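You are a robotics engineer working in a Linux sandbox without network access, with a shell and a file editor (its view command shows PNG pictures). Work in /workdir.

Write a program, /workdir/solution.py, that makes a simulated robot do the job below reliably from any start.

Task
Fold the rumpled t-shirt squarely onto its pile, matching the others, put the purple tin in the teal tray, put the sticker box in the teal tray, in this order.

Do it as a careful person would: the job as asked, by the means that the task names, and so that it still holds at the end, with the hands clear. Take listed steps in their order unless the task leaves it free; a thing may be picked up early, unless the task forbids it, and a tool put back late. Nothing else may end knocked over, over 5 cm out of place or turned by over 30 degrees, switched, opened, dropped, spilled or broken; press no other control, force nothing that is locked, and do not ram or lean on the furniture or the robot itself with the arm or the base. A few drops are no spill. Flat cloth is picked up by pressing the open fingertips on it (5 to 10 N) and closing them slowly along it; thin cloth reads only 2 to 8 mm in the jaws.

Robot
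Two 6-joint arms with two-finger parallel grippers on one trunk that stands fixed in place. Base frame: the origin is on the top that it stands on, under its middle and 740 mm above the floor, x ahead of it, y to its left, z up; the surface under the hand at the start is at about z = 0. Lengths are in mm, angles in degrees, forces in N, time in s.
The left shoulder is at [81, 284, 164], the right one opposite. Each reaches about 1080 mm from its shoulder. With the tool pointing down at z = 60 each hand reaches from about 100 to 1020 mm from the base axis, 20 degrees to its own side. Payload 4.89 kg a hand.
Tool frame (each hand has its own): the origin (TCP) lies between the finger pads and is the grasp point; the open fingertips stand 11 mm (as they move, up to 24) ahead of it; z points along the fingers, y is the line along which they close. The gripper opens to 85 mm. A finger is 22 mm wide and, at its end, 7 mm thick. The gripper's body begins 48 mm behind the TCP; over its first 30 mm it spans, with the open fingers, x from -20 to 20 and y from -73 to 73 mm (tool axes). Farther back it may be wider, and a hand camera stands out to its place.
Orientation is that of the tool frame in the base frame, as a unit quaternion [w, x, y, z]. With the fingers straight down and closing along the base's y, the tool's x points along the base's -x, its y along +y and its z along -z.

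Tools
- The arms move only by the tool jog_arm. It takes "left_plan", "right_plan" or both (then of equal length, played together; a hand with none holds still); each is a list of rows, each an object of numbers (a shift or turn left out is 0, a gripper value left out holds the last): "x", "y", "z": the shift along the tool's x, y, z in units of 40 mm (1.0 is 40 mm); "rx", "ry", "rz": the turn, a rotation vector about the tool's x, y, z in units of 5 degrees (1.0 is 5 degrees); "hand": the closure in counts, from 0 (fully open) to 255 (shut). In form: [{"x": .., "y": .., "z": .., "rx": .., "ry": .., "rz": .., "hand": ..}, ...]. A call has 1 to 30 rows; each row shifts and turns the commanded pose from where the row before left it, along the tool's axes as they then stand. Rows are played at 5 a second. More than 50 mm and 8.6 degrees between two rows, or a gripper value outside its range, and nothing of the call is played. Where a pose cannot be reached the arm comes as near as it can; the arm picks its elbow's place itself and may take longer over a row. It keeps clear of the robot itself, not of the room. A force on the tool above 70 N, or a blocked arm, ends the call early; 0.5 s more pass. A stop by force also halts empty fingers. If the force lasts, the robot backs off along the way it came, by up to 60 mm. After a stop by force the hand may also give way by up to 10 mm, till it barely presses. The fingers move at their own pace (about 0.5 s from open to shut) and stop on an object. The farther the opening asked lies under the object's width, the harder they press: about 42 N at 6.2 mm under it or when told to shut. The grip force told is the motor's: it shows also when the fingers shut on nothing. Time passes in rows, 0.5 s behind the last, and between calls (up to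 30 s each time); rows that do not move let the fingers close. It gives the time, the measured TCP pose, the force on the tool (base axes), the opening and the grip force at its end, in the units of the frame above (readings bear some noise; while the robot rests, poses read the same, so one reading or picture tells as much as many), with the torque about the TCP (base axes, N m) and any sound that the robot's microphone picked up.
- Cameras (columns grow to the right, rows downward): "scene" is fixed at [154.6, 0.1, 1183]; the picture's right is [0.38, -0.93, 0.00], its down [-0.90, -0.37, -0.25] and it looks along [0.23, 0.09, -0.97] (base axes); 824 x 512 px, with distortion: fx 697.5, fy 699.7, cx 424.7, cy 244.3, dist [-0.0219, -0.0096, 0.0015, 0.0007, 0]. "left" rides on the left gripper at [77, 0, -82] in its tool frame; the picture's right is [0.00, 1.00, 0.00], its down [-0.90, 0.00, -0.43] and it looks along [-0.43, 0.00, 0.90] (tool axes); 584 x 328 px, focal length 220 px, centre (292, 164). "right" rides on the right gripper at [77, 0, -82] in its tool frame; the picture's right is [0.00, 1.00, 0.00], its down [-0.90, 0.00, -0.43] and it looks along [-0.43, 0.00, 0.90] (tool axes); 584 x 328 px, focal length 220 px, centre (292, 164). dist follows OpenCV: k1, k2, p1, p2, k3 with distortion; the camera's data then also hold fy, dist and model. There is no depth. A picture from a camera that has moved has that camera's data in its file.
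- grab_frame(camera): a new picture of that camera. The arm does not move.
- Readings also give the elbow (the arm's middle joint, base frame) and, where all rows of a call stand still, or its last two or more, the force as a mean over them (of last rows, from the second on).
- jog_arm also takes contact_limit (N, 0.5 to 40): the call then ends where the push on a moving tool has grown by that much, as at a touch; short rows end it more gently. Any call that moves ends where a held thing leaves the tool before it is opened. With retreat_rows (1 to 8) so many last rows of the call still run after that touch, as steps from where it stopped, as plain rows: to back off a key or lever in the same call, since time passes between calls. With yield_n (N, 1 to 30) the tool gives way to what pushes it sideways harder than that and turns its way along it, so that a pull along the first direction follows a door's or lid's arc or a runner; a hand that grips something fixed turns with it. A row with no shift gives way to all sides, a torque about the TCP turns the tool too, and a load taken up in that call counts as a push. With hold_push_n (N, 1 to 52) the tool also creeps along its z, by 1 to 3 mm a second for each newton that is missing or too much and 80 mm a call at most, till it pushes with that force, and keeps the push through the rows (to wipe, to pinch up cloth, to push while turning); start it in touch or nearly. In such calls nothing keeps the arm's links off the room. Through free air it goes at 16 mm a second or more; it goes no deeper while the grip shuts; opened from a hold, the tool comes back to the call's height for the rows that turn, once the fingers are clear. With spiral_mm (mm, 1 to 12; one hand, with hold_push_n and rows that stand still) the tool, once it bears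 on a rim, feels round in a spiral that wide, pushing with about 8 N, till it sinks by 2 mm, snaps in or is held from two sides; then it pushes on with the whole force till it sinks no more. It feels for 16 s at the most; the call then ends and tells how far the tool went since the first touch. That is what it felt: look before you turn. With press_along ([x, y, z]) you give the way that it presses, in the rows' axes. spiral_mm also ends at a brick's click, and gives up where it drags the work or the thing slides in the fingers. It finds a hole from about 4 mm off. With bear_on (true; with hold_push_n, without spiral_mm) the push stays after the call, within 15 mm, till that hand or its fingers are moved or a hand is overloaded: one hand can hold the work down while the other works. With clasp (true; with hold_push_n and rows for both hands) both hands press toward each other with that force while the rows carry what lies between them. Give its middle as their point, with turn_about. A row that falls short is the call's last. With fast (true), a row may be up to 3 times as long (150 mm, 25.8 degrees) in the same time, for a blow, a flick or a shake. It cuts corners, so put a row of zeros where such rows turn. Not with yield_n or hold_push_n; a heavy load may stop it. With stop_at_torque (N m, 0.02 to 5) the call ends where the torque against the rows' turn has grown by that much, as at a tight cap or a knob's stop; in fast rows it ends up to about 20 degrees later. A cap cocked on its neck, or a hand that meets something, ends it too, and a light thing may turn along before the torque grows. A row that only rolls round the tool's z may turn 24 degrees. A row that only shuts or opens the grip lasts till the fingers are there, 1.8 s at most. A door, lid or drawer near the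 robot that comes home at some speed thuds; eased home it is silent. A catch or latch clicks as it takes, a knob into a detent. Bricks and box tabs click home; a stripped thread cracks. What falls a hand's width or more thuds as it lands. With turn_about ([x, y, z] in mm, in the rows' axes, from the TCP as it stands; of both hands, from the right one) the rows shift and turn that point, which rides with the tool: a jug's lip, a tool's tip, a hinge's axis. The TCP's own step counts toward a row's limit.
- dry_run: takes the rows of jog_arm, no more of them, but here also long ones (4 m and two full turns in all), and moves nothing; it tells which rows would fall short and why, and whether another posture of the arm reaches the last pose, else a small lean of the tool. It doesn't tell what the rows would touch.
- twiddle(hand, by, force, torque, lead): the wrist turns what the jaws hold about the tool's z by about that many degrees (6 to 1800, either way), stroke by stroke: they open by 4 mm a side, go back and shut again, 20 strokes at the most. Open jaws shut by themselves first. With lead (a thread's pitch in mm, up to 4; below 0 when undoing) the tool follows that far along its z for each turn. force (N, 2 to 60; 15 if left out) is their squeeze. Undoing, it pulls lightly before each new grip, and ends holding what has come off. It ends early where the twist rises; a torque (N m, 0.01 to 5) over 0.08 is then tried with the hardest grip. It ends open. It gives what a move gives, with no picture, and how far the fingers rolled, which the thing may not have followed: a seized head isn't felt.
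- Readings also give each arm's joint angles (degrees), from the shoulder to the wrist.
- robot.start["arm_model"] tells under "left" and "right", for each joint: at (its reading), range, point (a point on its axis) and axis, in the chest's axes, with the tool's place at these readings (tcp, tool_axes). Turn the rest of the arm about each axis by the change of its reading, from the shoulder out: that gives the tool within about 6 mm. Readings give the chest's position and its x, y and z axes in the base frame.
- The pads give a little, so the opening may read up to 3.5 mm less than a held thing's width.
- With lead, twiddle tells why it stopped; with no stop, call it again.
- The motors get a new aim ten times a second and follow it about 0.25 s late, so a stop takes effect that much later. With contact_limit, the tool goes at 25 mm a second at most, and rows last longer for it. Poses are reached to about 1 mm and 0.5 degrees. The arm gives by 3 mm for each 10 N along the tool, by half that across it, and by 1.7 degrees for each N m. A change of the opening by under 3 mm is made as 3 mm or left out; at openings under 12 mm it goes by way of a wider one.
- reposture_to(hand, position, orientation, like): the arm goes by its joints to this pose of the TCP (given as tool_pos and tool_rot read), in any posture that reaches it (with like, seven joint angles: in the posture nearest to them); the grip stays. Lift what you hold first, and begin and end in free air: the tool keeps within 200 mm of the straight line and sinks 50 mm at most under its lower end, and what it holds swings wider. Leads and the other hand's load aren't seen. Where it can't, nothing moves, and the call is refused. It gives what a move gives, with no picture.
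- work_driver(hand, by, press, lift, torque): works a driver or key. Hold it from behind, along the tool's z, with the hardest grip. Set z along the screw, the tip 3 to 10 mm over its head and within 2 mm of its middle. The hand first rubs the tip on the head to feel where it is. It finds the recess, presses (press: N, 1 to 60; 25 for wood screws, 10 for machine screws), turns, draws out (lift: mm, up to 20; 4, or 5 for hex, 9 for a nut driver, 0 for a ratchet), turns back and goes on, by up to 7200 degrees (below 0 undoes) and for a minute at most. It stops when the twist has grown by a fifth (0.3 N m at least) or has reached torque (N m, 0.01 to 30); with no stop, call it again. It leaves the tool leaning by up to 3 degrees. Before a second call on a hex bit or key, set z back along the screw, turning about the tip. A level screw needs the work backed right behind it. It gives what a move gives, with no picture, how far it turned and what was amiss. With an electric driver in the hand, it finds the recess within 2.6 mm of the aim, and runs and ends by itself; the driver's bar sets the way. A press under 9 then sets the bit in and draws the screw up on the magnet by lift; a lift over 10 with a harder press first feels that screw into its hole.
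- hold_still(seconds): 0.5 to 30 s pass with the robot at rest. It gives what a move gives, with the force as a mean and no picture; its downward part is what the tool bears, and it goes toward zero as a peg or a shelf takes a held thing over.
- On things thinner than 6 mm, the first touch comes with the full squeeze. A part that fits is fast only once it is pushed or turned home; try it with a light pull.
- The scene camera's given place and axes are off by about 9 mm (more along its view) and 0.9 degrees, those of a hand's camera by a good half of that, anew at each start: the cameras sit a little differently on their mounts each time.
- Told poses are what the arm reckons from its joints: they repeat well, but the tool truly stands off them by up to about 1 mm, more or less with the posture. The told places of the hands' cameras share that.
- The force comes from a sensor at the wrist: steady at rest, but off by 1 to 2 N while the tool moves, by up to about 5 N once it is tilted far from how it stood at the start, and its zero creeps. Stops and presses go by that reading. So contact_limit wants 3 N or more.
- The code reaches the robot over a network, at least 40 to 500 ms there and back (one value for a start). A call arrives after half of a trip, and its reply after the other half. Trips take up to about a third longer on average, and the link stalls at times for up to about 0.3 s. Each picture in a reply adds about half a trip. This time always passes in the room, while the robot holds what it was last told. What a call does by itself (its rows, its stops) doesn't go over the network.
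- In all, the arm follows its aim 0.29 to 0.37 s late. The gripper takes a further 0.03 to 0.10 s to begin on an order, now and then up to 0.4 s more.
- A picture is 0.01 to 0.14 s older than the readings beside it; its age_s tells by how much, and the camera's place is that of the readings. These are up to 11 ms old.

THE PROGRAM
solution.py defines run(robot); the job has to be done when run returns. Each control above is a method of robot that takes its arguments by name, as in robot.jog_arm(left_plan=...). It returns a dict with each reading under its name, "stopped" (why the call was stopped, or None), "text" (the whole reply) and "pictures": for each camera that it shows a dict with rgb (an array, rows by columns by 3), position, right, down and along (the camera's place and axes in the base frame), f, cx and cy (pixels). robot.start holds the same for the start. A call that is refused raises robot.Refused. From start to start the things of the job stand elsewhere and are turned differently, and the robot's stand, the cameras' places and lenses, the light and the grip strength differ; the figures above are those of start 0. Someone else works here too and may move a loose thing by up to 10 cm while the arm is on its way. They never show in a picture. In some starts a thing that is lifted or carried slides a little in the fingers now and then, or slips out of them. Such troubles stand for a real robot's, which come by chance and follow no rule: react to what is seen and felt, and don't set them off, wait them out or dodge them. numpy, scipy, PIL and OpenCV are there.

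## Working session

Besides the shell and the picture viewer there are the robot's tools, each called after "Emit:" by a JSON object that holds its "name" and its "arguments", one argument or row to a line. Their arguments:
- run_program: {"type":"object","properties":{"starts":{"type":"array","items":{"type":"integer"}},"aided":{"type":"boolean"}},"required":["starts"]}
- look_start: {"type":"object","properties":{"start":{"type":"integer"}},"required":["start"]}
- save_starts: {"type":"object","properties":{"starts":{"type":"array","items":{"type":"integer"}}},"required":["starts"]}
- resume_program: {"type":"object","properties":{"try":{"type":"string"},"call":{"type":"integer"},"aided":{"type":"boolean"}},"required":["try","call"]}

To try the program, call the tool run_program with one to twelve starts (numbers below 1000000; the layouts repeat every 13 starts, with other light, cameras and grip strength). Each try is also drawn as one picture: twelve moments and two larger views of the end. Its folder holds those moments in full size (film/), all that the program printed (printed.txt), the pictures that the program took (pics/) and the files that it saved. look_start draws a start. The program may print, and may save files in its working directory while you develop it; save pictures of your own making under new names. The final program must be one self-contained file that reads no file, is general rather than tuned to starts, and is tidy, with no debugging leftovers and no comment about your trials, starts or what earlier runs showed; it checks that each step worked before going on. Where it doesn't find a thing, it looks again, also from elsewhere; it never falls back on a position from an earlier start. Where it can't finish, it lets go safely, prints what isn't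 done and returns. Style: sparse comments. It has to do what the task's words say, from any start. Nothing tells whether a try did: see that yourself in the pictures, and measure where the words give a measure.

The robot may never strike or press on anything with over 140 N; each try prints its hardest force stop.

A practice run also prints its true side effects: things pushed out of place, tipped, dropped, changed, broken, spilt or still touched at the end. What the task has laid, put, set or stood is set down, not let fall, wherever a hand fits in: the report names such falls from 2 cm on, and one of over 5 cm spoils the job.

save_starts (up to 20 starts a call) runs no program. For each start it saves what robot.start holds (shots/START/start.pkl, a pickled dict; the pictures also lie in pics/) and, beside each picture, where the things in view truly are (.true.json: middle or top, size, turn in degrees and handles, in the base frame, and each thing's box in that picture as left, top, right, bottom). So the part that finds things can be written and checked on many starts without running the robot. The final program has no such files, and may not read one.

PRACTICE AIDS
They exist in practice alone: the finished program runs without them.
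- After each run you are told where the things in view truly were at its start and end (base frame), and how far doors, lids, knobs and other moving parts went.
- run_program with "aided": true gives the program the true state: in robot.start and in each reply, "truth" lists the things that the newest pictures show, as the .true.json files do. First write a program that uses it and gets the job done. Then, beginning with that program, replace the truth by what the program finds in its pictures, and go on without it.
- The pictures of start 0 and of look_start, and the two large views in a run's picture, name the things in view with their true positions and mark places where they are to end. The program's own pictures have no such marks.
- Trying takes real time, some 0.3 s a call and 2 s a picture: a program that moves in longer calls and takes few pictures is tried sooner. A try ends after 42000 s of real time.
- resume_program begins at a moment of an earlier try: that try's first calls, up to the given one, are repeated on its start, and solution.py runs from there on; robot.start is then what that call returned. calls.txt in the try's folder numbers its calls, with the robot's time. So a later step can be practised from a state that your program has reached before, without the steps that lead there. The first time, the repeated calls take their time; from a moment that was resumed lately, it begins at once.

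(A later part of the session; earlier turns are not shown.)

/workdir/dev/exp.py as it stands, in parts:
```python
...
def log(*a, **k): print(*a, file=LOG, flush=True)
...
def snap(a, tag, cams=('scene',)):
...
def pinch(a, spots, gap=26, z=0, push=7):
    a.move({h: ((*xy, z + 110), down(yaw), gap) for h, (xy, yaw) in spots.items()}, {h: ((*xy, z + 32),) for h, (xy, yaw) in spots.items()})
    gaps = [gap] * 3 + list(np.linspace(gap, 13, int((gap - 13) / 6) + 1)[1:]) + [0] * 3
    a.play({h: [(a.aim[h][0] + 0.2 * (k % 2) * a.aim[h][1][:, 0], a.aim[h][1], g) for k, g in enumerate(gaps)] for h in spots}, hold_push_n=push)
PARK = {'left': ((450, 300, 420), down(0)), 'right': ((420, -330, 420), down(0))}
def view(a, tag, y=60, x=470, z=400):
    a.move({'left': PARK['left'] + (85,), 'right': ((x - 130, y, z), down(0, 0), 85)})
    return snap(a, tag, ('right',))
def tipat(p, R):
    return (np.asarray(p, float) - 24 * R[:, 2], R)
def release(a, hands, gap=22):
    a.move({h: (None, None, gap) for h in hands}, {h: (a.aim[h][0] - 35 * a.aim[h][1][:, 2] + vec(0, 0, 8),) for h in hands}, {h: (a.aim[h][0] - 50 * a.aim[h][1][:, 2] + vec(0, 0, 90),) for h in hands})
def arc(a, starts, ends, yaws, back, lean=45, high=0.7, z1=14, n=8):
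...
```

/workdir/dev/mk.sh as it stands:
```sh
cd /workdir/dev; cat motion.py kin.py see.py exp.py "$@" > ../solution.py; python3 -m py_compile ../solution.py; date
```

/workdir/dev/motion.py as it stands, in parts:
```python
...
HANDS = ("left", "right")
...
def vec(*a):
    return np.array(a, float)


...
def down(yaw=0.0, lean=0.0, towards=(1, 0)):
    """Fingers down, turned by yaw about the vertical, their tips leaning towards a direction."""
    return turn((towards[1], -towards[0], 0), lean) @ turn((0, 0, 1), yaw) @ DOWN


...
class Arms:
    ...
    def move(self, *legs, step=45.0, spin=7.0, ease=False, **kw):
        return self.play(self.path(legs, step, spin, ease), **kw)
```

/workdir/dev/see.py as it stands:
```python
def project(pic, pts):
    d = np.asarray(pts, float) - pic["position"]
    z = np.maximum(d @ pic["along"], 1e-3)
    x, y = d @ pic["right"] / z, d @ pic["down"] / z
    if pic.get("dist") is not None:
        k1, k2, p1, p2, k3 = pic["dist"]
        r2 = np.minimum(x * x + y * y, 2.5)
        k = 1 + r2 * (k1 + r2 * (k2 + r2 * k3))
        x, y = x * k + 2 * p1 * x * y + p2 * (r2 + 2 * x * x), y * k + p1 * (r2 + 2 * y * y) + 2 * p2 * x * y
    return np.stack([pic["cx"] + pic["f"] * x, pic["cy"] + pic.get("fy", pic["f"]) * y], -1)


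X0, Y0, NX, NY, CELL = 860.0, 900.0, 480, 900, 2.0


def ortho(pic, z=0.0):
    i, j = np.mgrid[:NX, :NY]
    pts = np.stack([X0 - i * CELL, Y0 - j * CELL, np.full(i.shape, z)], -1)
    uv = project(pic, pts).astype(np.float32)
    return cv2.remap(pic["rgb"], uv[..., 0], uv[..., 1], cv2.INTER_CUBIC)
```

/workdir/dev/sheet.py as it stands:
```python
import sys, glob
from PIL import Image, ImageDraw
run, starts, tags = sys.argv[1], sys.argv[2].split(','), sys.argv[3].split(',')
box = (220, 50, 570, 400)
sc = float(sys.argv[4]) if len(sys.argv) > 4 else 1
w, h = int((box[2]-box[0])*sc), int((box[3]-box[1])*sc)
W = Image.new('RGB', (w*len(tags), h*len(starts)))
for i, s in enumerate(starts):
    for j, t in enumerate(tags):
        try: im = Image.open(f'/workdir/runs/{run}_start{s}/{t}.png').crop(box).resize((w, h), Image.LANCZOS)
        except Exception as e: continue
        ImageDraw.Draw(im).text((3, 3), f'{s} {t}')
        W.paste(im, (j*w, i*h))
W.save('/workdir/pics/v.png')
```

View /workdir/start0/pics/000_scene.png

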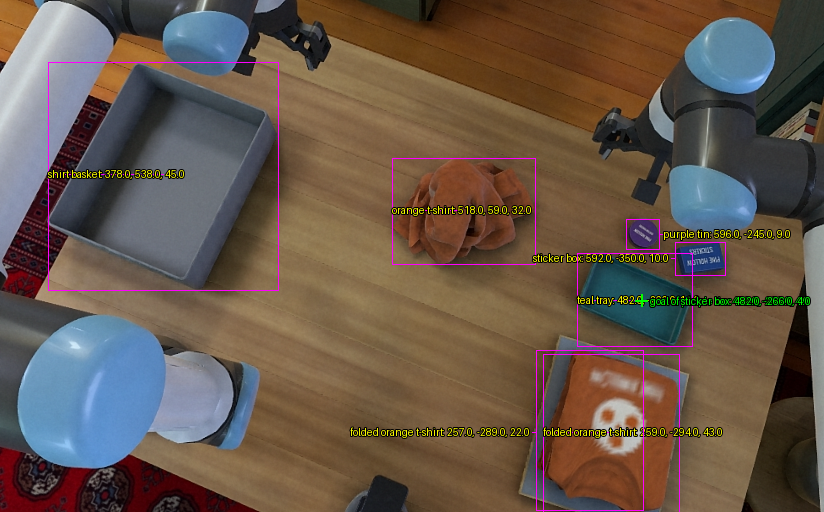

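```bash
cd /workdir; ls start0/pics shots/0 shots/0/pics runs/009_start10 runs/006_start10 pics; cat shots/0/pics/*scene*.true.json | head -c 6000; cat dev/e4.py; cat dev/e5.py; cat dev/e6.py
```

```text
pics:
ov0.png
ov1.png
ov2.png
v.png
v2.png

runs/006_start10:
a_scene.pkl
a_scene.png
b_scene.pkl
b_scene.png
c_scene.pkl
c_scene.png
calls.txt
d_scene.pkl
d_scene.png
e_scene.pkl
e_scene.png
f_scene.pkl
f_scene.png
film
film.png
g_left.pkl
g_left.png
pics
printed.txt
solution.py

runs/009_start10:
a_right.pkl
a_right.png
b_right.pkl
b_right.png
c_right.pkl
c_right.png
calls.txt
film
film.png
log.txt
pics
printed.txt
solution.py

shots/0:
pics
start.pkl

shots/0/pics:
000_left.json
000_left.png
000_left.true.json
000_right.json
000_right.png
000_right.true.json
000_scene.json
000_scene.png
000_scene.true.json

start0/pics:
000_left.json
000_left.png
000_right.json
000_right.png
000_scene.json
000_scene.png
{"time_s": 0.0, "things": [{"name": "orange t-shirt", "centre": [518.0, 59.0, 32.0], "corners": [[417.0, 110.0, 4.0], [566.0, -58.0, 8.0], [616.0, 15.0, 2.0], [447.0, 159.0, 4.0]], "top_z": 111.0, "own_corners": [[439.0, 55.0, 1.0], [511.0, 64.0, 1.0], [567.0, -39.0, 1.0], [463.0, 136.0, 1.0]], "lies_open": 0.2, "neck": [602.0, 37.0, 5.0], "box": [392, 158, 535, 264]}, {"name": "purple tin", "centre": [596.0, -245.0, 9.0], "size": [50.0, 50.0, 18.0], "yaw": 76.0, "tilt": 0, "foot_top_z": [0.0, 18.0], "box": [626, 219, 659, 249]}, {"name": "tee tray", "top": [482.0, -266.0, 4.0], "size": [164.0, 94.0], "yaw": 88.0}, {"name": "sticker box", "centre": [592.0, -350.0, 10.0], "size": [70.0, 45.0, 20.0], "yaw": 119.0, "tilt": 0, "foot_top_z": [0.0, 20.0], "box": [675, 242, 725, 275]}, {"name": "teal tray", "centre": [482.0, -266.0, 11.0], "size": [170.0, 100.0, 22.0], "yaw":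 88.0, "tilt": 0, "foot_top_z": [0.0, 22.0], "box": [577, 253, 692, 346]}, {"name": "shirt basket", "centre": [378.0, 538.0, 45.0], "size": [310.0, 250.0, 90.0], "yaw": 180.0, "tilt": 0, "foot_top_z": [0.0, 90.0], "box": [48, 62, 278, 290]}, {"name": "folded orange t-shirt", "centre": [259.0, -294.0, 43.0], "size": [189.0, 229.0, 21.0], "yaw": 96.0, "tilt": 0, "foot_top_z": [33.0, 54.0], "box": [543, 354, 679, 516]}, {"name": "folded orange t-shirt", "centre": [257.0, -289.0, 22.0], "size": [189.0, 229.0, 21.0], "yaw": 93.0, "tilt": 0, "foot_top_z": [10.0, 34.0], "box": [536, 350, 643, 510]}]}PARK = {'left': ((420, 300, 420), down(0)), 'right': ((420, -330, 420), down(0))}
def run(robot):
    a = Arms(robot)
    t = shirt(robot.start)
    x, y, _ = t['centre']
    Y = y + 50
    a.move({'left': ((x, y, 200), down(0), 50), 'right': PARK['right']}, {'left': ((x, y, 75),)})
    a.move({'left': (None, None, 0)})
    a.move({'left': ((560, Y, 300),)}, {'left': ((280, Y, 40),)})
    a.move({'left': (None, None, 60)}, {'left': ((280, Y, 200),)}, {'left': PARK['left']})
    t = snap(a, 'a')
    c = np.array(t['own_corners'])[:, :2]
    cen = np.array(t['centre'][:2])
    k = np.argmax(c[:, 0])
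    print('first corner', k)
    pinch(a, {'right': (c[k] + 20 * unit(cen - c[k]), 0)})
    a.move({'right': ((*a.pos('right')[:2], 150),)}, {'right': ((600, Y, 580),)}, ease=True)
    a.move({'right': ((600, Y, 500),)}, {'right': ((150, Y, 40),)}, ease=True)
    a.move({'right': (None, None, 50)}, {'right': ((170, Y, 200),)}, {'right': PARK['right']})
    t = snap(a, 'b')
    c = np.array(t['own_corners'])[:, :2]
    cen = np.array(t['centre'][:2])
    m = np.argmax(c[:, 0])
    print('second corner', m)
    pinch(a, {'right': (c[k] + 20 * unit(cen - c[k]), 0), 'left': (c[m] + 20 * unit(cen - c[m]), 0)})
    d = norm(a.pos('left') - a.pos('right'))
    print('span', d)
    a.move({h: ((*a.pos(h)[:2], 330),) for h in HANDS}, ease=True)
    legs = []
    for ang in (30, 60, 90):
        u = vec(math.cos(math.radians(ang)), math.sin(math.radians(ang)), 0) * d / 2
        cen = vec(380 - ang * 1.2, Y - 30, 330)
        legs.append({'left': (cen + u,), 'right': (cen - u,)})
    a.move(*legs)
    for k in range(5):
        a.move({'left': (a.aim['left'][0] + vec(0, 6, 0),), 'right': (a.aim['right'][0] - vec(0, 6, 0),)})
        if a.force('right')[1] - a.force('left')[1] > 6: break
    snap(a, 'c')
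    a.move({h: ((300, a.aim[h][0][1], 280),) for h in HANDS}, {h: ((560, a.aim[h][0][1], 35),) for h in HANDS}, ease=True)
    a.move({h: (None, None, 50) for h in HANDS}, {h: ((560, a.aim[h][0][1], 200),) for h in HANDS}, PARK)
    t = snap(a, 'd')
    c = np.array(t['own_corners'])[:, :2]
    cen = np.array(t['centre'][:2])
    pair = sorted([c[i] + 20 * unit(cen - c[i]) for i in ((0, 1) if START % 2 else (2, 3))], key=lambda p: -p[1])
    pinch(a, {'left': (pair[0], 0), 'right': (pair[1], 0)})
    a.move({h: ((*a.pos(h)[:2], 250),) for h in HANDS}, ease=True)
    d = 240 if START % 2 else 380
    a.move({'left': ((220, Y - 20 + d / 2, 480),), 'right': ((220, Y - 20 - d / 2, 480),)}, ease=True)
    for k in range(10):
        a.move({'left': (a.aim['left'][0] + vec(0, 6, 0),), 'right': (a.aim['right'][0] - vec(0, 6, 0),)})
        if a.force('right')[1] - a.force('left')[1] > 5: break
    snap(a, 'e')
    a.move({h: ((220, a.aim[h][0][1], 400),) for h in HANDS}, {h: ((620, a.aim[h][0][1], 35),) for h in HANDS}, ease=True)
    a.move({h: (None, None, 50) for h in HANDS}, {h: ((620, a.aim[h][0][1], 200),) for h in HANDS}, PARK)
    t = snap(a, 'f')
    a.move({'left': ((380, Y, 400), down(0, 10, (-1, 0)), 85)})
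    snap(a, 'g', ('left',))
PARK = {'left': ((450, 300, 420), down(0)), 'right': ((420, -330, 420), down(0))}
def view(a, tag, y=60, x=450):
    a.move({'left': PARK['left'] + (85,), 'right': ((x - 130, y, 450), down(0, 0), 85)})
    return snap(a, tag, ('right',))
def run(robot):
    a = Arms(robot)
    yc = 60
    pinch(a, {'left': ((612, -122), 0), 'right': ((338, -62), 0)})
    a.move({'left': ((612, -140, 200),), 'right': ((338, -100, 150),)}, {'left': ((590, -170, 520),), 'right': ((300, -170, 450),)}, ease=True)
    for k in range(6):
        a.move({'left': (a.aim['left'][0] + vec(4, 0, 0),), 'right': (a.aim['right'][0] - vec(6, 0, 0),)})
        if a.force('right')[0] - a.force('left')[0] > 2: break
    snap(a, 'a')
    xl, xr = a.aim['left'][0][0], a.aim['right'][0][0]
    a.move({'left': ((xl, -190, 480),), 'right': ((xr, -190, 410),)}, {'left': ((xl, yc + 150, 100),), 'right': ((xr, yc + 120, 45),)}, {'left': ((xl, yc + 230, 32),), 'right': ((xr, yc + 140, 32),)}, ease=True)
    a.move({h: (None, None, 36) for h in HANDS}, {h: ((*a.aim[h][0][:2], 150),) for h in HANDS})
    t = view(a, 'b')
    c = np.array(t['own_corners'])[:, :2]
    hem = sorted(c[:2], key=lambda p: p[1]); sl = sorted(c[2:], key=lambda p: p[1])
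    mid = (hem[0] + hem[1]) / 2
    v = unit(hem[1] - hem[0]); u = vec(v[1], -v[0])
    for side, i in ((1, 1), (-1, 0)):
        p = {'right': hem[i] + 16 * u - side * 16 * v, 'left': sl[i] - 25 * u - side * 25 * v}
        pinch(a, {h: (p[h], 0) for h in HANDS})
        legs = []
        for ang in np.radians(np.linspace(0, 180, 9)[1:]):
            leg = {}
            for h in HANDS:
                r = side * (p[h] - mid) @ v - 90 - 8
                q = p[h] - side * v * r * (1 - math.cos(ang))
                leg[h] = ((*q, 30 + 0.7 * r * math.sin(ang) + 8 * ang / math.pi),)
            legs.append(leg)
        a.move(*legs)
        a.move({h: (None, None, 36) for h in HANDS}, {h: ((*a.aim[h][0][:2], 150),) for h in HANDS})
        t = view(a, f'c{i}')
PARK = {'left': ((450, 300, 420), down(0)), 'right': ((420, -330, 420), down(0))}
def view(a, tag, y=60, x=470):
    a.move({'left': PARK['left'] + (85,), 'right': ((x - 130, y, 400), down(0, 0), 85)})
    return snap(a, tag, ('right',))
def tipat(p, R):
    return (np.asarray(p, float) - 24 * R[:, 2], R)
def release(a, hands, gap=22):
    a.move({h: (None, None, gap) for h in hands}, {h: (a.aim[h][0] - 35 * a.aim[h][1][:, 2] + vec(0, 0, 8),) for h in hands}, {h: (a.aim[h][0] - 50 * a.aim[h][1][:, 2] + vec(0, 0, 90),) for h in hands})
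def run(robot):
    a = Arms(robot)
    yc = 60
    pinch(a, {'left': ((304 + 10, 227 - 15), 90), 'right': ((322 + 10, -82 + 15), -90)}, gap=26)
    a.move({'left': ((400, yc + 140, 250),), 'right': ((400, yc - 140, 250),)}, {'left': ((700, yc + 140, 500),), 'right': ((700, yc - 140, 500),)}, ease=True)
    for k in range(6):
        if a.force('right')[1] - a.force('left')[1] > 3: break
        a.move({'left': (a.aim['left'][0] + vec(0, 3, 0),), 'right': (a.aim['right'][0] - vec(0, 3, 0),)})
    snap(a, 'a')
    Y = {h: a.aim[h][0][1] for h in HANDS}
    a.move(*[{h: ((x, Y[h], z),) for h in HANDS} for x, z in ((740, 480), (660, 410), (330, 70), (250, 34))])
    release(a, HANDS, 26)
    t = view(a, 'b')
    c = np.array(t['own_corners'])[:, :2]
    hem = sorted(c[:2], key=lambda p: p[1]); sl = sorted(c[2:], key=lambda p: p[1])
    mid = (hem[0] + hem[1]) / 2
    v = unit(hem[1] - hem[0]); u = vec(v[1], -v[0])
    for side, i in ((1, 1), (-1, 0)):
        p = {'right': hem[i] + 16 * u - side * 8 * v, 'left': sl[i] - 40 * u - side * 28 * v}
        pinch(a, {h: (p[h], 0) for h in HANDS}, gap=26)
        legs = []
        for ang in np.radians(np.linspace(0, 180, 9)[1:]):
            leg = {}
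            for h in HANDS:
                r = side * (p[h] - mid) @ v - 90 - 14
                q = p[h] - side * v * r * (1 - math.cos(ang))
                leg[h] = tipat((*q, 4 + 0.7 * r * math.sin(ang) + 10 * ang / math.pi), down(0, 45 * ang / math.pi, side * v))
            legs.append(leg)
        a.move(*legs)
        release(a, HANDS)
        t = view(a, f'c{i}')
```

```bash
cd /workdir; python3 dev/sheet.py 006 0,1,3,4 a_scene,b_scene,d_scene,f_scene,g_left 0.9; cp pics/v.png pics/v2.png; python3 dev/sheet.py 006 5,10,12,14 a_scene,b_scene,d_scene,f_scene,g_left 0.9
```

```text
(no output)
```

View /workdir/pics/v2.png

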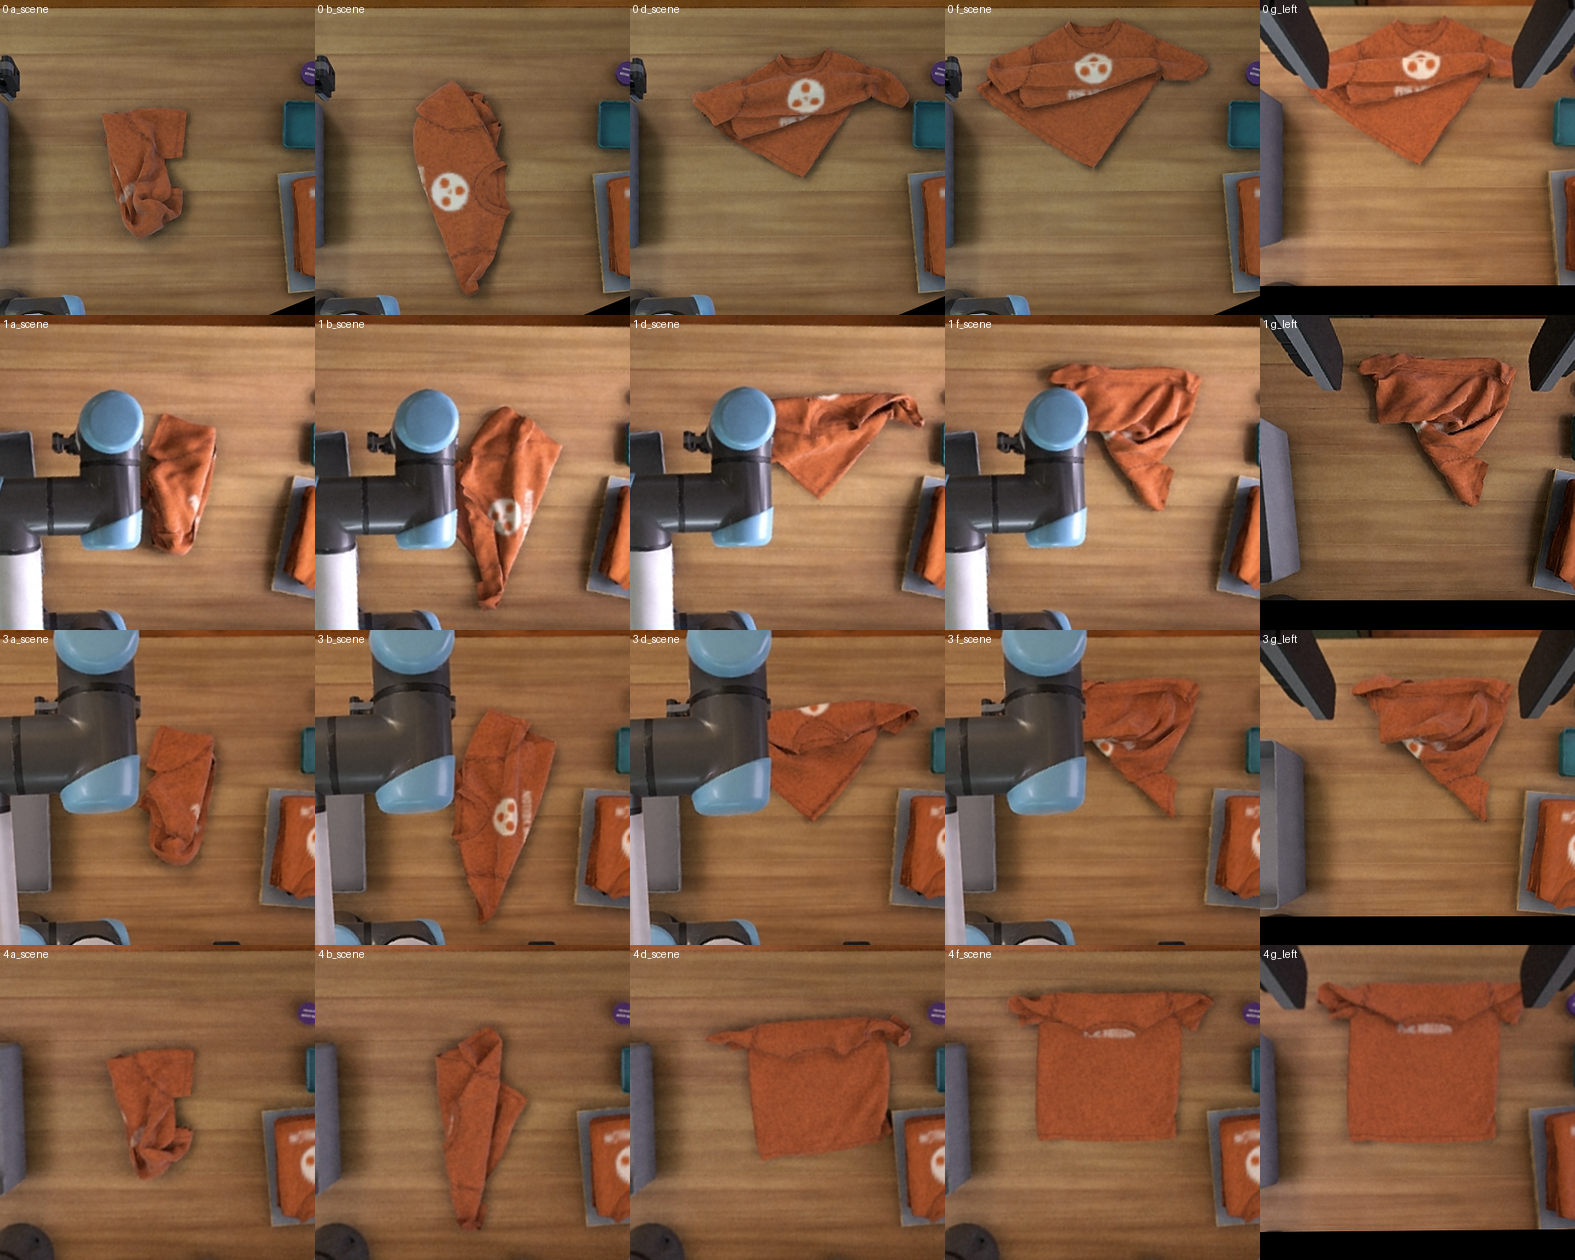

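View /workdir/pics/v.png

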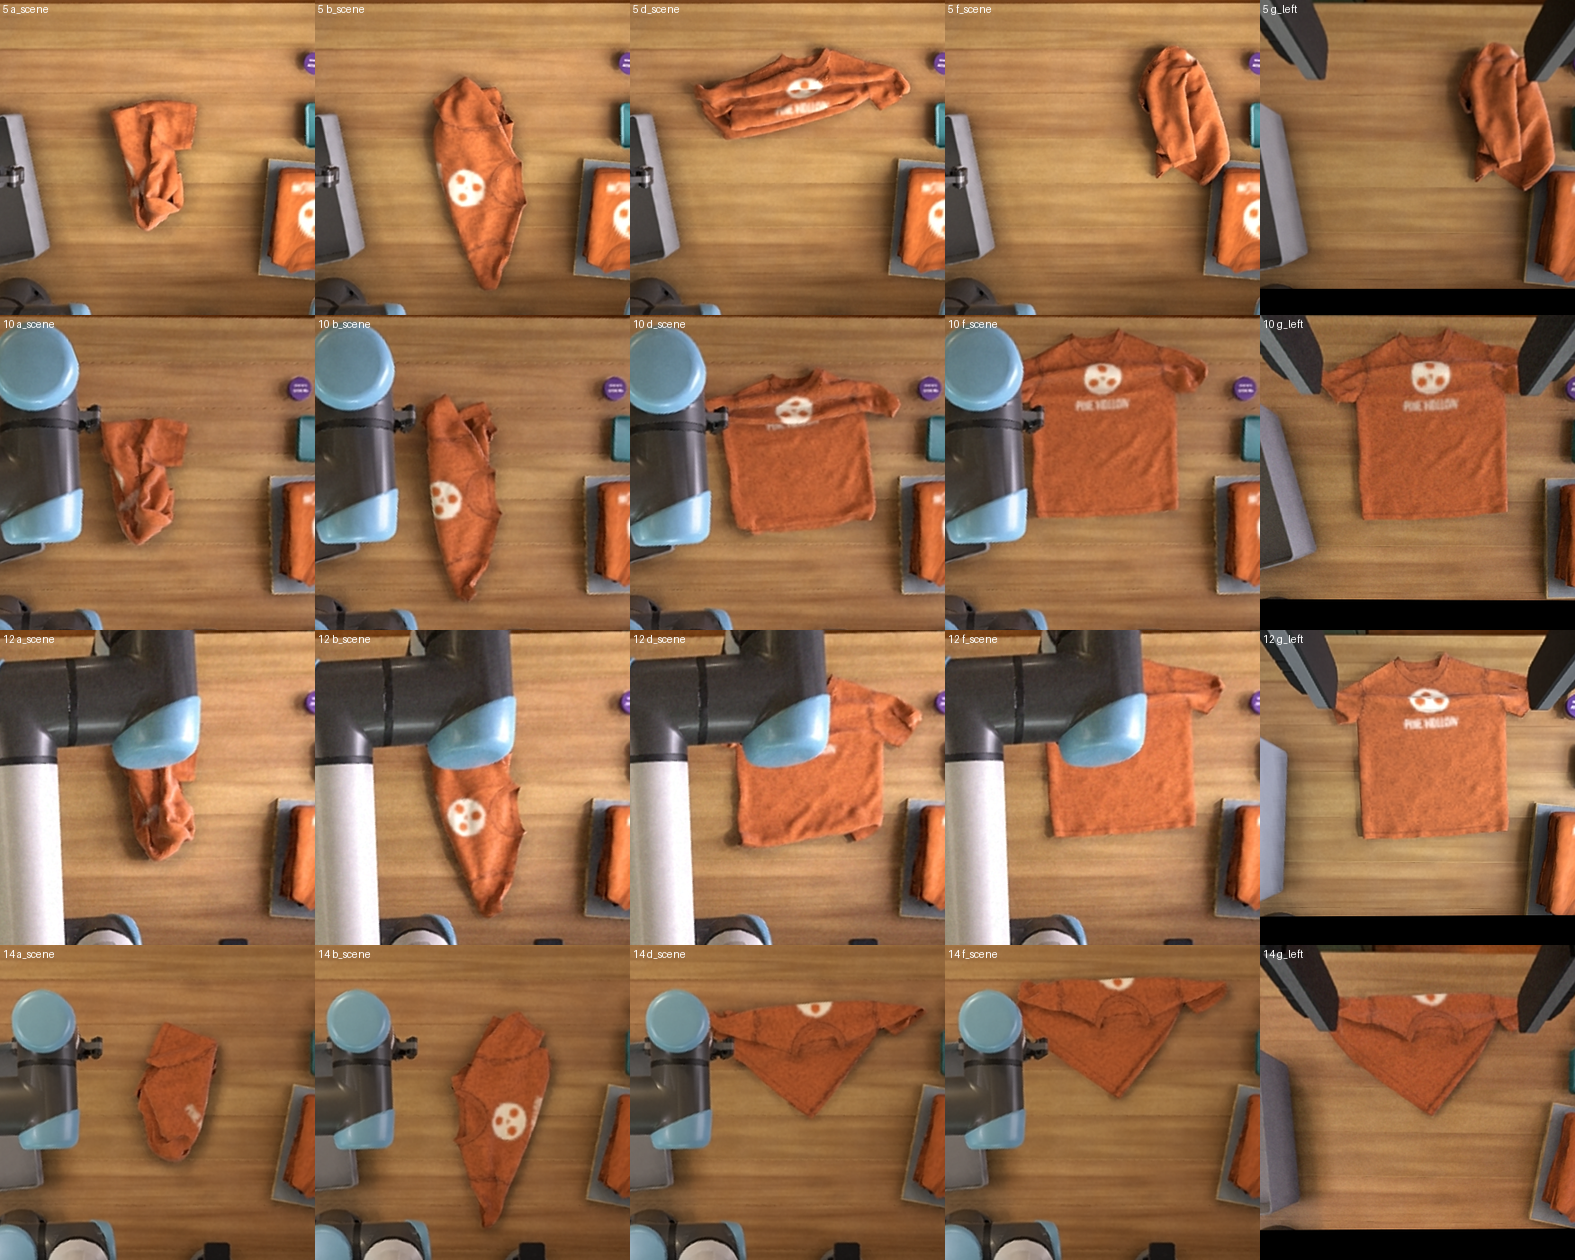

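```bash
cd /workdir; ls runs/007_start10 runs/008_start10 | grep png; python3 - <<'E'
from PIL import Image
fs=['runs/007_start10/b_right.png','runs/007_start10/c1_right.png','runs/007_start10/c0_right.png','runs/008_start10/b_right.png','runs/008_start10/c1_right.png','runs/008_start10/c0_right.png','runs/009_start10/a_right.png','runs/009_start10/c_right.png']
W=Image.new('RGB',(4*420,2*420))
for i,f in enumerate(fs):
    W.paste(Image.open(f).crop((270,50,620,400)).resize((420,420),Image.LANCZOS),((i%4)*420,(i//4)*420))
W.save('pics/v.png')
E
```

```text
a_scene.png
b_right.png
c0_right.png
c1_right.png
film.png
a_scene.png
b_right.png
c0_right.png
c1_right.png
film.png
```

View /workdir/pics/v.png

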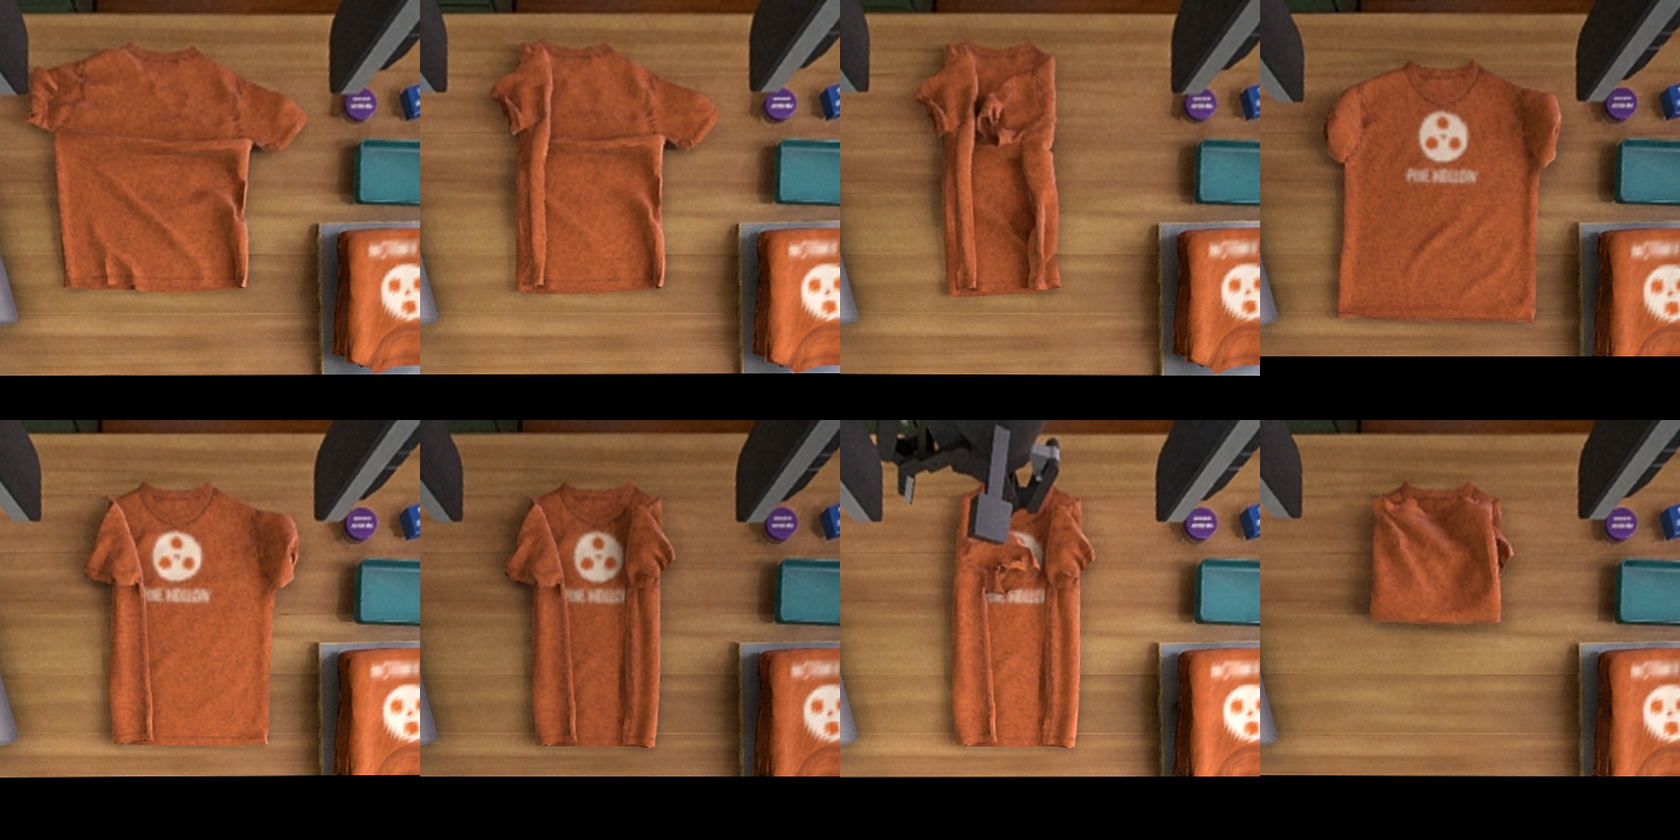

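```bash
cd /workdir; python3 - <<'E'
import json,pickle,numpy as np
for s in range(13):
    T={}
    for c in ('scene','left','right'):
        for t in json.load(open(f'shots/{s}/pics/000_{c}.true.json'))['things']:
            k=t['name']+(str(t['centre'][2]) if 'folded' in t['name'] else '')
            T[k]=t
    print(s,[(k[:9],[int(x) for x in t['centre'][:2]],t.get('yaw')) for k,t in T.items() if 'centre' in t and k!='folded orange t-shirt22.0'])
st=pickle.load(open('shots/0/start.pkl','rb'))
for h in ('left','right'):
    m=st['arm_model'][h]
    print(h,{k:np.round(v,2).tolist() for k,v in m.items()})
E
grep -n "SNAP" runs/008_start10/log.txt; tail -25 runs/009_start10/calls.txt | cut -c1-150
```

```text
0 [('orange t-', [518, 59], None), ('purple ti', [596, -245], 76.0), ('sticker b', [592, -350], 119.0), ('teal tray', [482, -266], 88.0), ('shirt bas', [378, 538], 180.0), ('folded or', [259, -294], 96.0)]
1 [('orange t-', [512, 41], None), ('purple ti', [583, -261], 79.0), ('sticker b', [574, -354], 89.0), ('teal tray', [482, -303], 90.0), ('shirt bas', [328, 511], -174.0), ('folded or', [264, -269], 81.0), ('shirt boa', [266, -264], 79.0)]
2 [('orange t-', [518, 109], None), ('purple ti', [590, -181], 72.0), ('sticker b', [582, -295], 102.0), ('teal tray', [480, -260], 90.0), ('shirt bas', [356, 553], -169.0), ('folded or', [270, -281], 96.0), ('shirt boa', [271, -276], 95.0)]
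3 [('orange t-', [512, 41], None), ('purple ti', [598, -255], 102.0), ('sticker b', [587, -357], 95.0), ('teal tray', [483, -280], 89.0), ('folded or', [264, -226], 86.0), ('shirt boa', [265, -221], 85.0)]
4 [('orange t-', [518, 59], None), ('purple ti', [606, -232], 83.0), ('sticker b', [573, -350], 90.0), ('teal tray', [480, -310], 90.0), ('folded or', [267, -251], 96.0), ('shirt boa', [268, -245], 95.0), ('shirt bas', [386, 534], -179.0)]
5 [('orange t-', [518, 59], None), ('purple ti', [610, -241], 86.0), ('sticker b', [587, -339], 89.0), ('teal tray', [474, -305], 90.0), ('folded or', [260, -241], 86.0), ('shirt boa', [261, -236], 85.0), ('shirt bas', [327, 500], -168.0)]
6 [('orange t-', [518, -141], None), ('purple ti', [580, -444], 102.0), ('sticker b', [604, -543], 78.0), ('teal tray', [480, -510], 90.0), ('folded or', [282, -557], 92.0), ('shirt boa', [283, -552], 91.0), ('shirt bas', [333, 297], 169.0)]
7 [('orange t-', [512, -159], None), ('purple ti', [607, -438], 81.0), ('sticker b', [576, -555], 90.0), ('shirt bas', [379, 293], 178.0)]
8 [('orange t-', [512, 91], None), ('purple ti', [576, -217], 86.0), ('sticker b', [574, -305], 83.0), ('teal tray', [480, -260], 90.0), ('folded or', [275, -311], 96.0)]
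9 [('orange t-', [518, 109], None), ('purple ti', [602, -181], 94.0), ('sticker b', [597, -303], 96.0), ('teal tray', [478, -168], 88.0), ('shirt bas', [377, 538], 177.0), ('folded or', [247, -180], 73.0), ('shirt boa', [250, -176], 71.0)]
10 [('orange t-', [518, 59], None), ('purple ti', [585, -228], 91.0), ('sticker b', [597, -340], 106.0), ('teal tray', [473, -309], 88.0), ('folded or', [266, -281], 92.0), ('shirt bas', [349, 489], -164.0), ('shirt boa', [267, -276], 91.0)]
11 [('orange t-', [512, 91], None), ('purple ti', [575, -197], 99.0), ('sticker b', [603, -309], 101.0), ('teal tray', [477, -271], 93.0), ('folded or', [259, -259], 86.0), ('shirt bas', [337, 545], -175.0), ('shirt boa', [260, -254], 85.0)]
12 [('orange t-', [518, 59], None), ('purple ti', [582, -223], 88.0), ('sticker b', [552, -348], 90.0), ('teal tray', [453, -322], 89.0), ('folded or', [236, -240], 86.0), ('shirt bas', [337, 531], 178.0)]
15:SNAP a scene [[702, 231, 470], [708, -103, 469], [684, -123, 139], [690, 257, 130]] [699, 66, 63] 0.12 483.0
22:SNAP b right [[238, 228, 8], [232, -86, 2], [534, -115, 1], [524, 235, 1]] [652, 60, 2] 0.9 38.0
33:SNAP c1 right [[239, 114, 20], [230, -81, 2], [533, -115, 1], [518, 220, 6]] [649, 69, 2] 0.77 37.0
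44:SNAP c0 right [[237, 108, 20], [229, 21, 13], [538, -52, 18], [518, 219, 7]] [649, 68, 2] 0.62 35.0
54 146.7 s grab_frame
55 150.5 s jog_arm
56 160.8 s jog_arm
57 163.1 s jog_arm
58 165.1 s jog_arm
59 167.4 s jog_arm
60 167.4 s grab_frame
61 170.2 s jog_arm
62 177.9 s jog_arm
63 180.2 s jog_arm
64 181.5 s jog_arm
65 183.2 s jog_arm
66 183.2 s grab_frame
67 185.0 s jog_arm
68 186.9 s jog_arm
69 188.0 s jog_arm
70 189.7 s jog_arm
71 192.0 s jog_arm
72 192.1 s grab_frame
73 196.1 s jog_arm
74 204.0 s jog_arm
75 208.4 s jog_arm
76 210.3 s jog_arm
77 214.1 s jog_arm
78 214.2 s grab_frameTraceback (most recent call last):
  File "<stdin>", line 12, in <module>
    return _wrapfunc(a, 'round', decimals=decimals, out=out)
    return _wrapit(obj, method, *args, **kwds)
    result = getattr(arr, method)(*args, **kwds)
numpy._core._exceptions._UFuncOutputCastingError: Cannot cast ufunc 'multiply' output from dtype('float64') to dtype('bool') with casting rule 'same_kind'
```

```bash
cd /workdir; cat > dev/e8.py <<'E'
def run(robot):
    a = Arms(robot)
    a.move({'right': PARK['right']})
    pinch(a, {'left': ((525, 208), 0)})
    arc(a, {'left': (525, 208)}, {'left': (525, 25)}, {'left': 0}, (0, 1), z1=16)
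    release(a, ['left'])
    a.move({'left': PARK['left']})
    pinch(a, {'right': ((540, -50), 0)})
    arc(a, {'right': (540, -50)}, {'right': (540, 118)}, {'right': 0}, (0, -1), z1=22)
    release(a, ['right'])
    view(a, 'b')
    a.move({'right': ((300, -60, 300),)})
    p = {'left': (240, 150), 'right': (236, -8)}
    pinch(a, {'left': (p['left'], -90), 'right': (p['right'], 90)}, z=5)
    arc(a, p, {'left': (612, 150), 'right': (612, -8)}, {'left': -90, 'right': 90}, (-1, 0), z1=22, n=12)
    a.move({h: (None, None, 22) for h in HANDS}, {h: (a.aim[h][0] - 35 * a.aim[h][1][:, 2] + vec(0, 0, 8),) for h in HANDS}, {h: (a.aim[h][0] + vec(0, 0, 120), down(y)) for h, y in (('left', -90), ('right', 90))})
    t = view(a, 'c')
    xf = min(c[0] for c in t['corners']); yc = 70
    log('fold end', xf, t['corners'])
    pinch(a, {'right': ((xf + 18, yc), 90)}, gap=44, z=10)
    L = 215
    a.move(*[{'right': tipat((xf + 18 + L * (1 - math.cos(t)), yc, 8 + L * math.sin(t)), down(90))} for t in np.radians([20, 40, 60, 80])], {'right': ((xf + 200, yc, 360),)}, step=35)
    snap(a, 'd', ('scene', 'left'))
    R = down(90, 45, (-1, 0))
    px, py = 266 - 114, -281
    a.move({'right': tipat((300, py + 60, 330), R)}, {'right': tipat((px - 5, py, 54 + 235), R)}, step=35, ease=True)
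    snap(a, 'e', ('scene',))
    a.move({'right': tipat((px + 40, py, 54 + 195), R)}, {'right': tipat((px + 170, py, 54 + 60), R)}, {'right': tipat((px + 229 - 12, py, 54 + 14), R)}, step=30)
    a.move({'right': (None, None, 40)}, {'right': (a.aim['right'][0] - 35 * R[:, 2] + vec(0, 0, 8),)}, {'right': (a.aim['right'][0] + vec(40, 0, 150), down(90))})
    a.move({'right': ((420, -281, 330), down(0, 30, (-1, 0)), 85)})
    t = snap(a, 'f', ('scene', 'right'))
    log(t)
E
sh dev/mk.sh e8.py
```

```text
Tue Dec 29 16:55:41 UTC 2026
```

Emit:
{"name": "resume_program", "arguments": {
  "try": "008_start10",
  "call": 60,
  "aided": true
}}

```text
start 10: the program crashed; ended at 210 s after 17 calls; force stops 0; side effects: none; picture: runs/010_start10/film.png
truly, at the start (base frame, mm): orange t-shirt middle [518.0, 59.0, 32.0], its own corners (two of the hem, then the upper outer ends) [[439.0, 55.0, 1.0], [511.0, 64.0, 1.0], [567.0, -39.0, 1.0], [463.0, 136.0, 1.0]], the middle of its top edge [602.0, 37.0, 5.0], 20% lying open; purple tin middle [585.0, -228.0, 9.0], turned 91.0 degrees; tee tray top [473.0, -309.0, 4.0], turned 88.0 degrees; sticker box middle [597.0, -340.0, 10.0], turned 106.0 degrees; teal tray middle [473.0, -309.0, 11.0], turned 88.0 degrees; folded orange t-shirt middle [266.0, -281.0, 43.0], turned 92.0 degrees; shirt basket middle [349.0, 489.0, 45.0], turned -164.0 degrees; folded orange t-shirt middle [266.0, -273.0, 22.0], turned 90.0 degrees; shirt board middle [267.0, -276.0, 6.0], turned 91.0 degrees
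truly, at the end (base frame, mm): orange t-shirt middle [449.0, 70.0, 8.0], its own corners (two of the hem, then the upper outer ends) [[237.0, 106.0, 18.0], [229.0, 21.0, 12.0], [533.0, 110.0, 21.0], [514.0, 36.0, 13.0]], the middle of its top edge [649.0, 65.0, 2.0], 53% lying open; purple tin middle [585.0, -228.0, 9.0], turned 91.0 degrees; tee tray top [473.0, -309.0, 4.0], turned 88.0 degrees; sticker box middle [597.0, -340.0, 10.0], turned 106.0 degrees; folded orange t-shirt middle [266.0, -273.0, 22.0], turned 90.0 degrees; folded orange t-shirt middle [266.0, -281.0, 43.0], turned 92.0 degrees; teal tray middle [473.0, -309.0, 11.0], turned 88.0 degrees; shirt board middle [267.0, -276.0, 6.0], turned 91.0 degrees; shirt basket middle [349.0, 489.0, 45.0], turned -164.0 degrees
Traceback (most recent call last):
  File "solution.py", line 261, in run
    arc(a, p, {'left': (612, 150), 'right': (612, -8)}, {'left': -90, 'right': 90}, (-1, 0), z1=22, n=12)
    ~~~^^^^^^^^^^^^^^^^^^^^^^^^^^^^^^^^^^^^^^^^^^^^^^^^^^^^^^^^^^^^^^^^^^^^^^^^^^^^^^^^^^^^^^^^^^^^^^^^^^
  File "solution.py", line 246, in arc
    a.move(*legs)
    ~~~~~~^^^^^^^
  File "solution.py", line 137, in move
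    return self.play(self.path(legs, step, spin, ease), **kw)
           ~~~~~~~~~^^^^^^^^^^^^^^^^^^^^^^^^^^^^^^^^^^^^^^^^^
  File "solution.py", line 93, in play
    reply = self.robot.jog_arm(**{h + "_plan": self.rows(h, p) for h, p in part.items()}, **kw)
Refused: row 1 steps farther than a row can; nothing moved
```

```bash
cd /workdir; cut -c1-330 runs/010_start10/log.txt | tail -14; python3 dev/sheet.py 010 10 b_right 1.6
```

```text
         [[237, 106, 18], [229, 21, 12], [536, 112, 16], [514, 39, 16]] [649, 65, 2] 0.52 32.0
  t=202.3 w=3651 n=5  | r [540, 161, 94] e=[ -0.5  -9.4 -70.7] F=[0.8, -0.8, 1.2] g=21.9/0.0 q0=48.8  ['right hand out of reach, approached as far as the arm can: row 3 (row 3: joint 3 at its end (1 is at the shoulder); short by 7.0 mm and 0.0 degrees)']
         [[237, 106, 18], [229, 21, 12], [533, 110, 21], [514, 36, 13]] [649, 65, 2] 0.53 31.0
  t=203.3 w=3652 n=9  | l [449, 299, 417] e=[-1.4 -0.8 -3. ] F=[0.0, -0.3, 0.2] g=85.2/0.0 q0=-2.0 | r [536, 159, 102] e=[ 196.3   99.  -298. ] F=[0.6, -0.5, 3.2] g=85.2/0.0 q0=48.7 STOP stopped in row 2 (left hand): the arm was blocked (arm near the other arm); the commanded pose is now the measured one ['right hand out of reac
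         [[237, 106, 18], [229, 21, 12], [533, 110, 21], [514, 36, 13]] [649, 65, 2] 0.53 31.0
SNAP b right [[237, 106, 18], [229, 21, 12], [533, 110, 21], [514, 36, 13]] [649, 65, 2] 0.53 31.0
  t=205.1 w=3655 n=9  | r [457, 85, 167] e=[ 156.7  144.7 -132.6] F=[0.8, -0.6, 0.9] g=85.2/0.1 q0=49.6  ['right hand out of reach, approached as far as the arm can: row 4 (row 4: the arm would meet the other arm; short by 41.0 mm and 0.0 degrees)', 'stops so far: 1']
         [[237, 106, 18], [229, 21, 12], [533, 110, 21], [514, 36, 13]] [649, 65, 2] 0.53 31.0
  t=205.8 w=3656 n=17  | l [448, 298, 420] e=[208.5 148.1 382.8] F=[-0.3, 0.3, 3.7] g=28.8/0.0 q0=-2.0 | r [457, 85, 168] e=[221.2  92.7 130.7] F=[1.9, 0.5, 5.3] g=28.8/1.4 q0=49.5 STOP stopped in row 1 (left hand): the arm was blocked (arm near the other arm); the commanded pose is now the measured one ['left hand out of reach,
         [[237, 106, 18], [229, 21, 12], [533, 110, 21], [514, 36, 13]] [649, 65, 2] 0.53 31.0
  t=208.5 w=3660 n=8 {'hold_push_n': 7} | l [448, 299, 403] e=[  0.1   1.3 -16.8] F=[-0.2, -0.3, 0.5] g=0.0/21.2 q0=-1.9 | r [457, 74, 156] e=[ -0.1 -11.1 -12. ] F=[0.9, -0.9, 1.8] g=0.0/22.5 q0=49.0  ['the right wrist leant on something, up to 6 N', 'stops so far: 2']
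         [[237, 106, 18], [229, 21, 12], [533, 110, 21], [514, 36, 13]] [649, 65, 2] 0.53 31.0
  t=209.5 w=3661 n=30  | l [440, 293, 389] e=[-161.9  142.6  285.6] F=[-0.1, 0.1, 0.7] g=0.0/21.2 q0=-0.9 | r [443, 68, 150] e=[-158.6   75.7   45.7] F=[0.8, -0.6, 1.5] g=0.0/22.4 q0=49.6  ['left hand out of reach, approached as far as the arm can: row 1 (row 1: the arm would meet the other arm; short by 11.0 mm and 2.0 degrees)
         [[237, 106, 18], [229, 21, 12], [533, 110, 21], [514, 36, 13]] [649, 65, 2] 0.53 31.0
```

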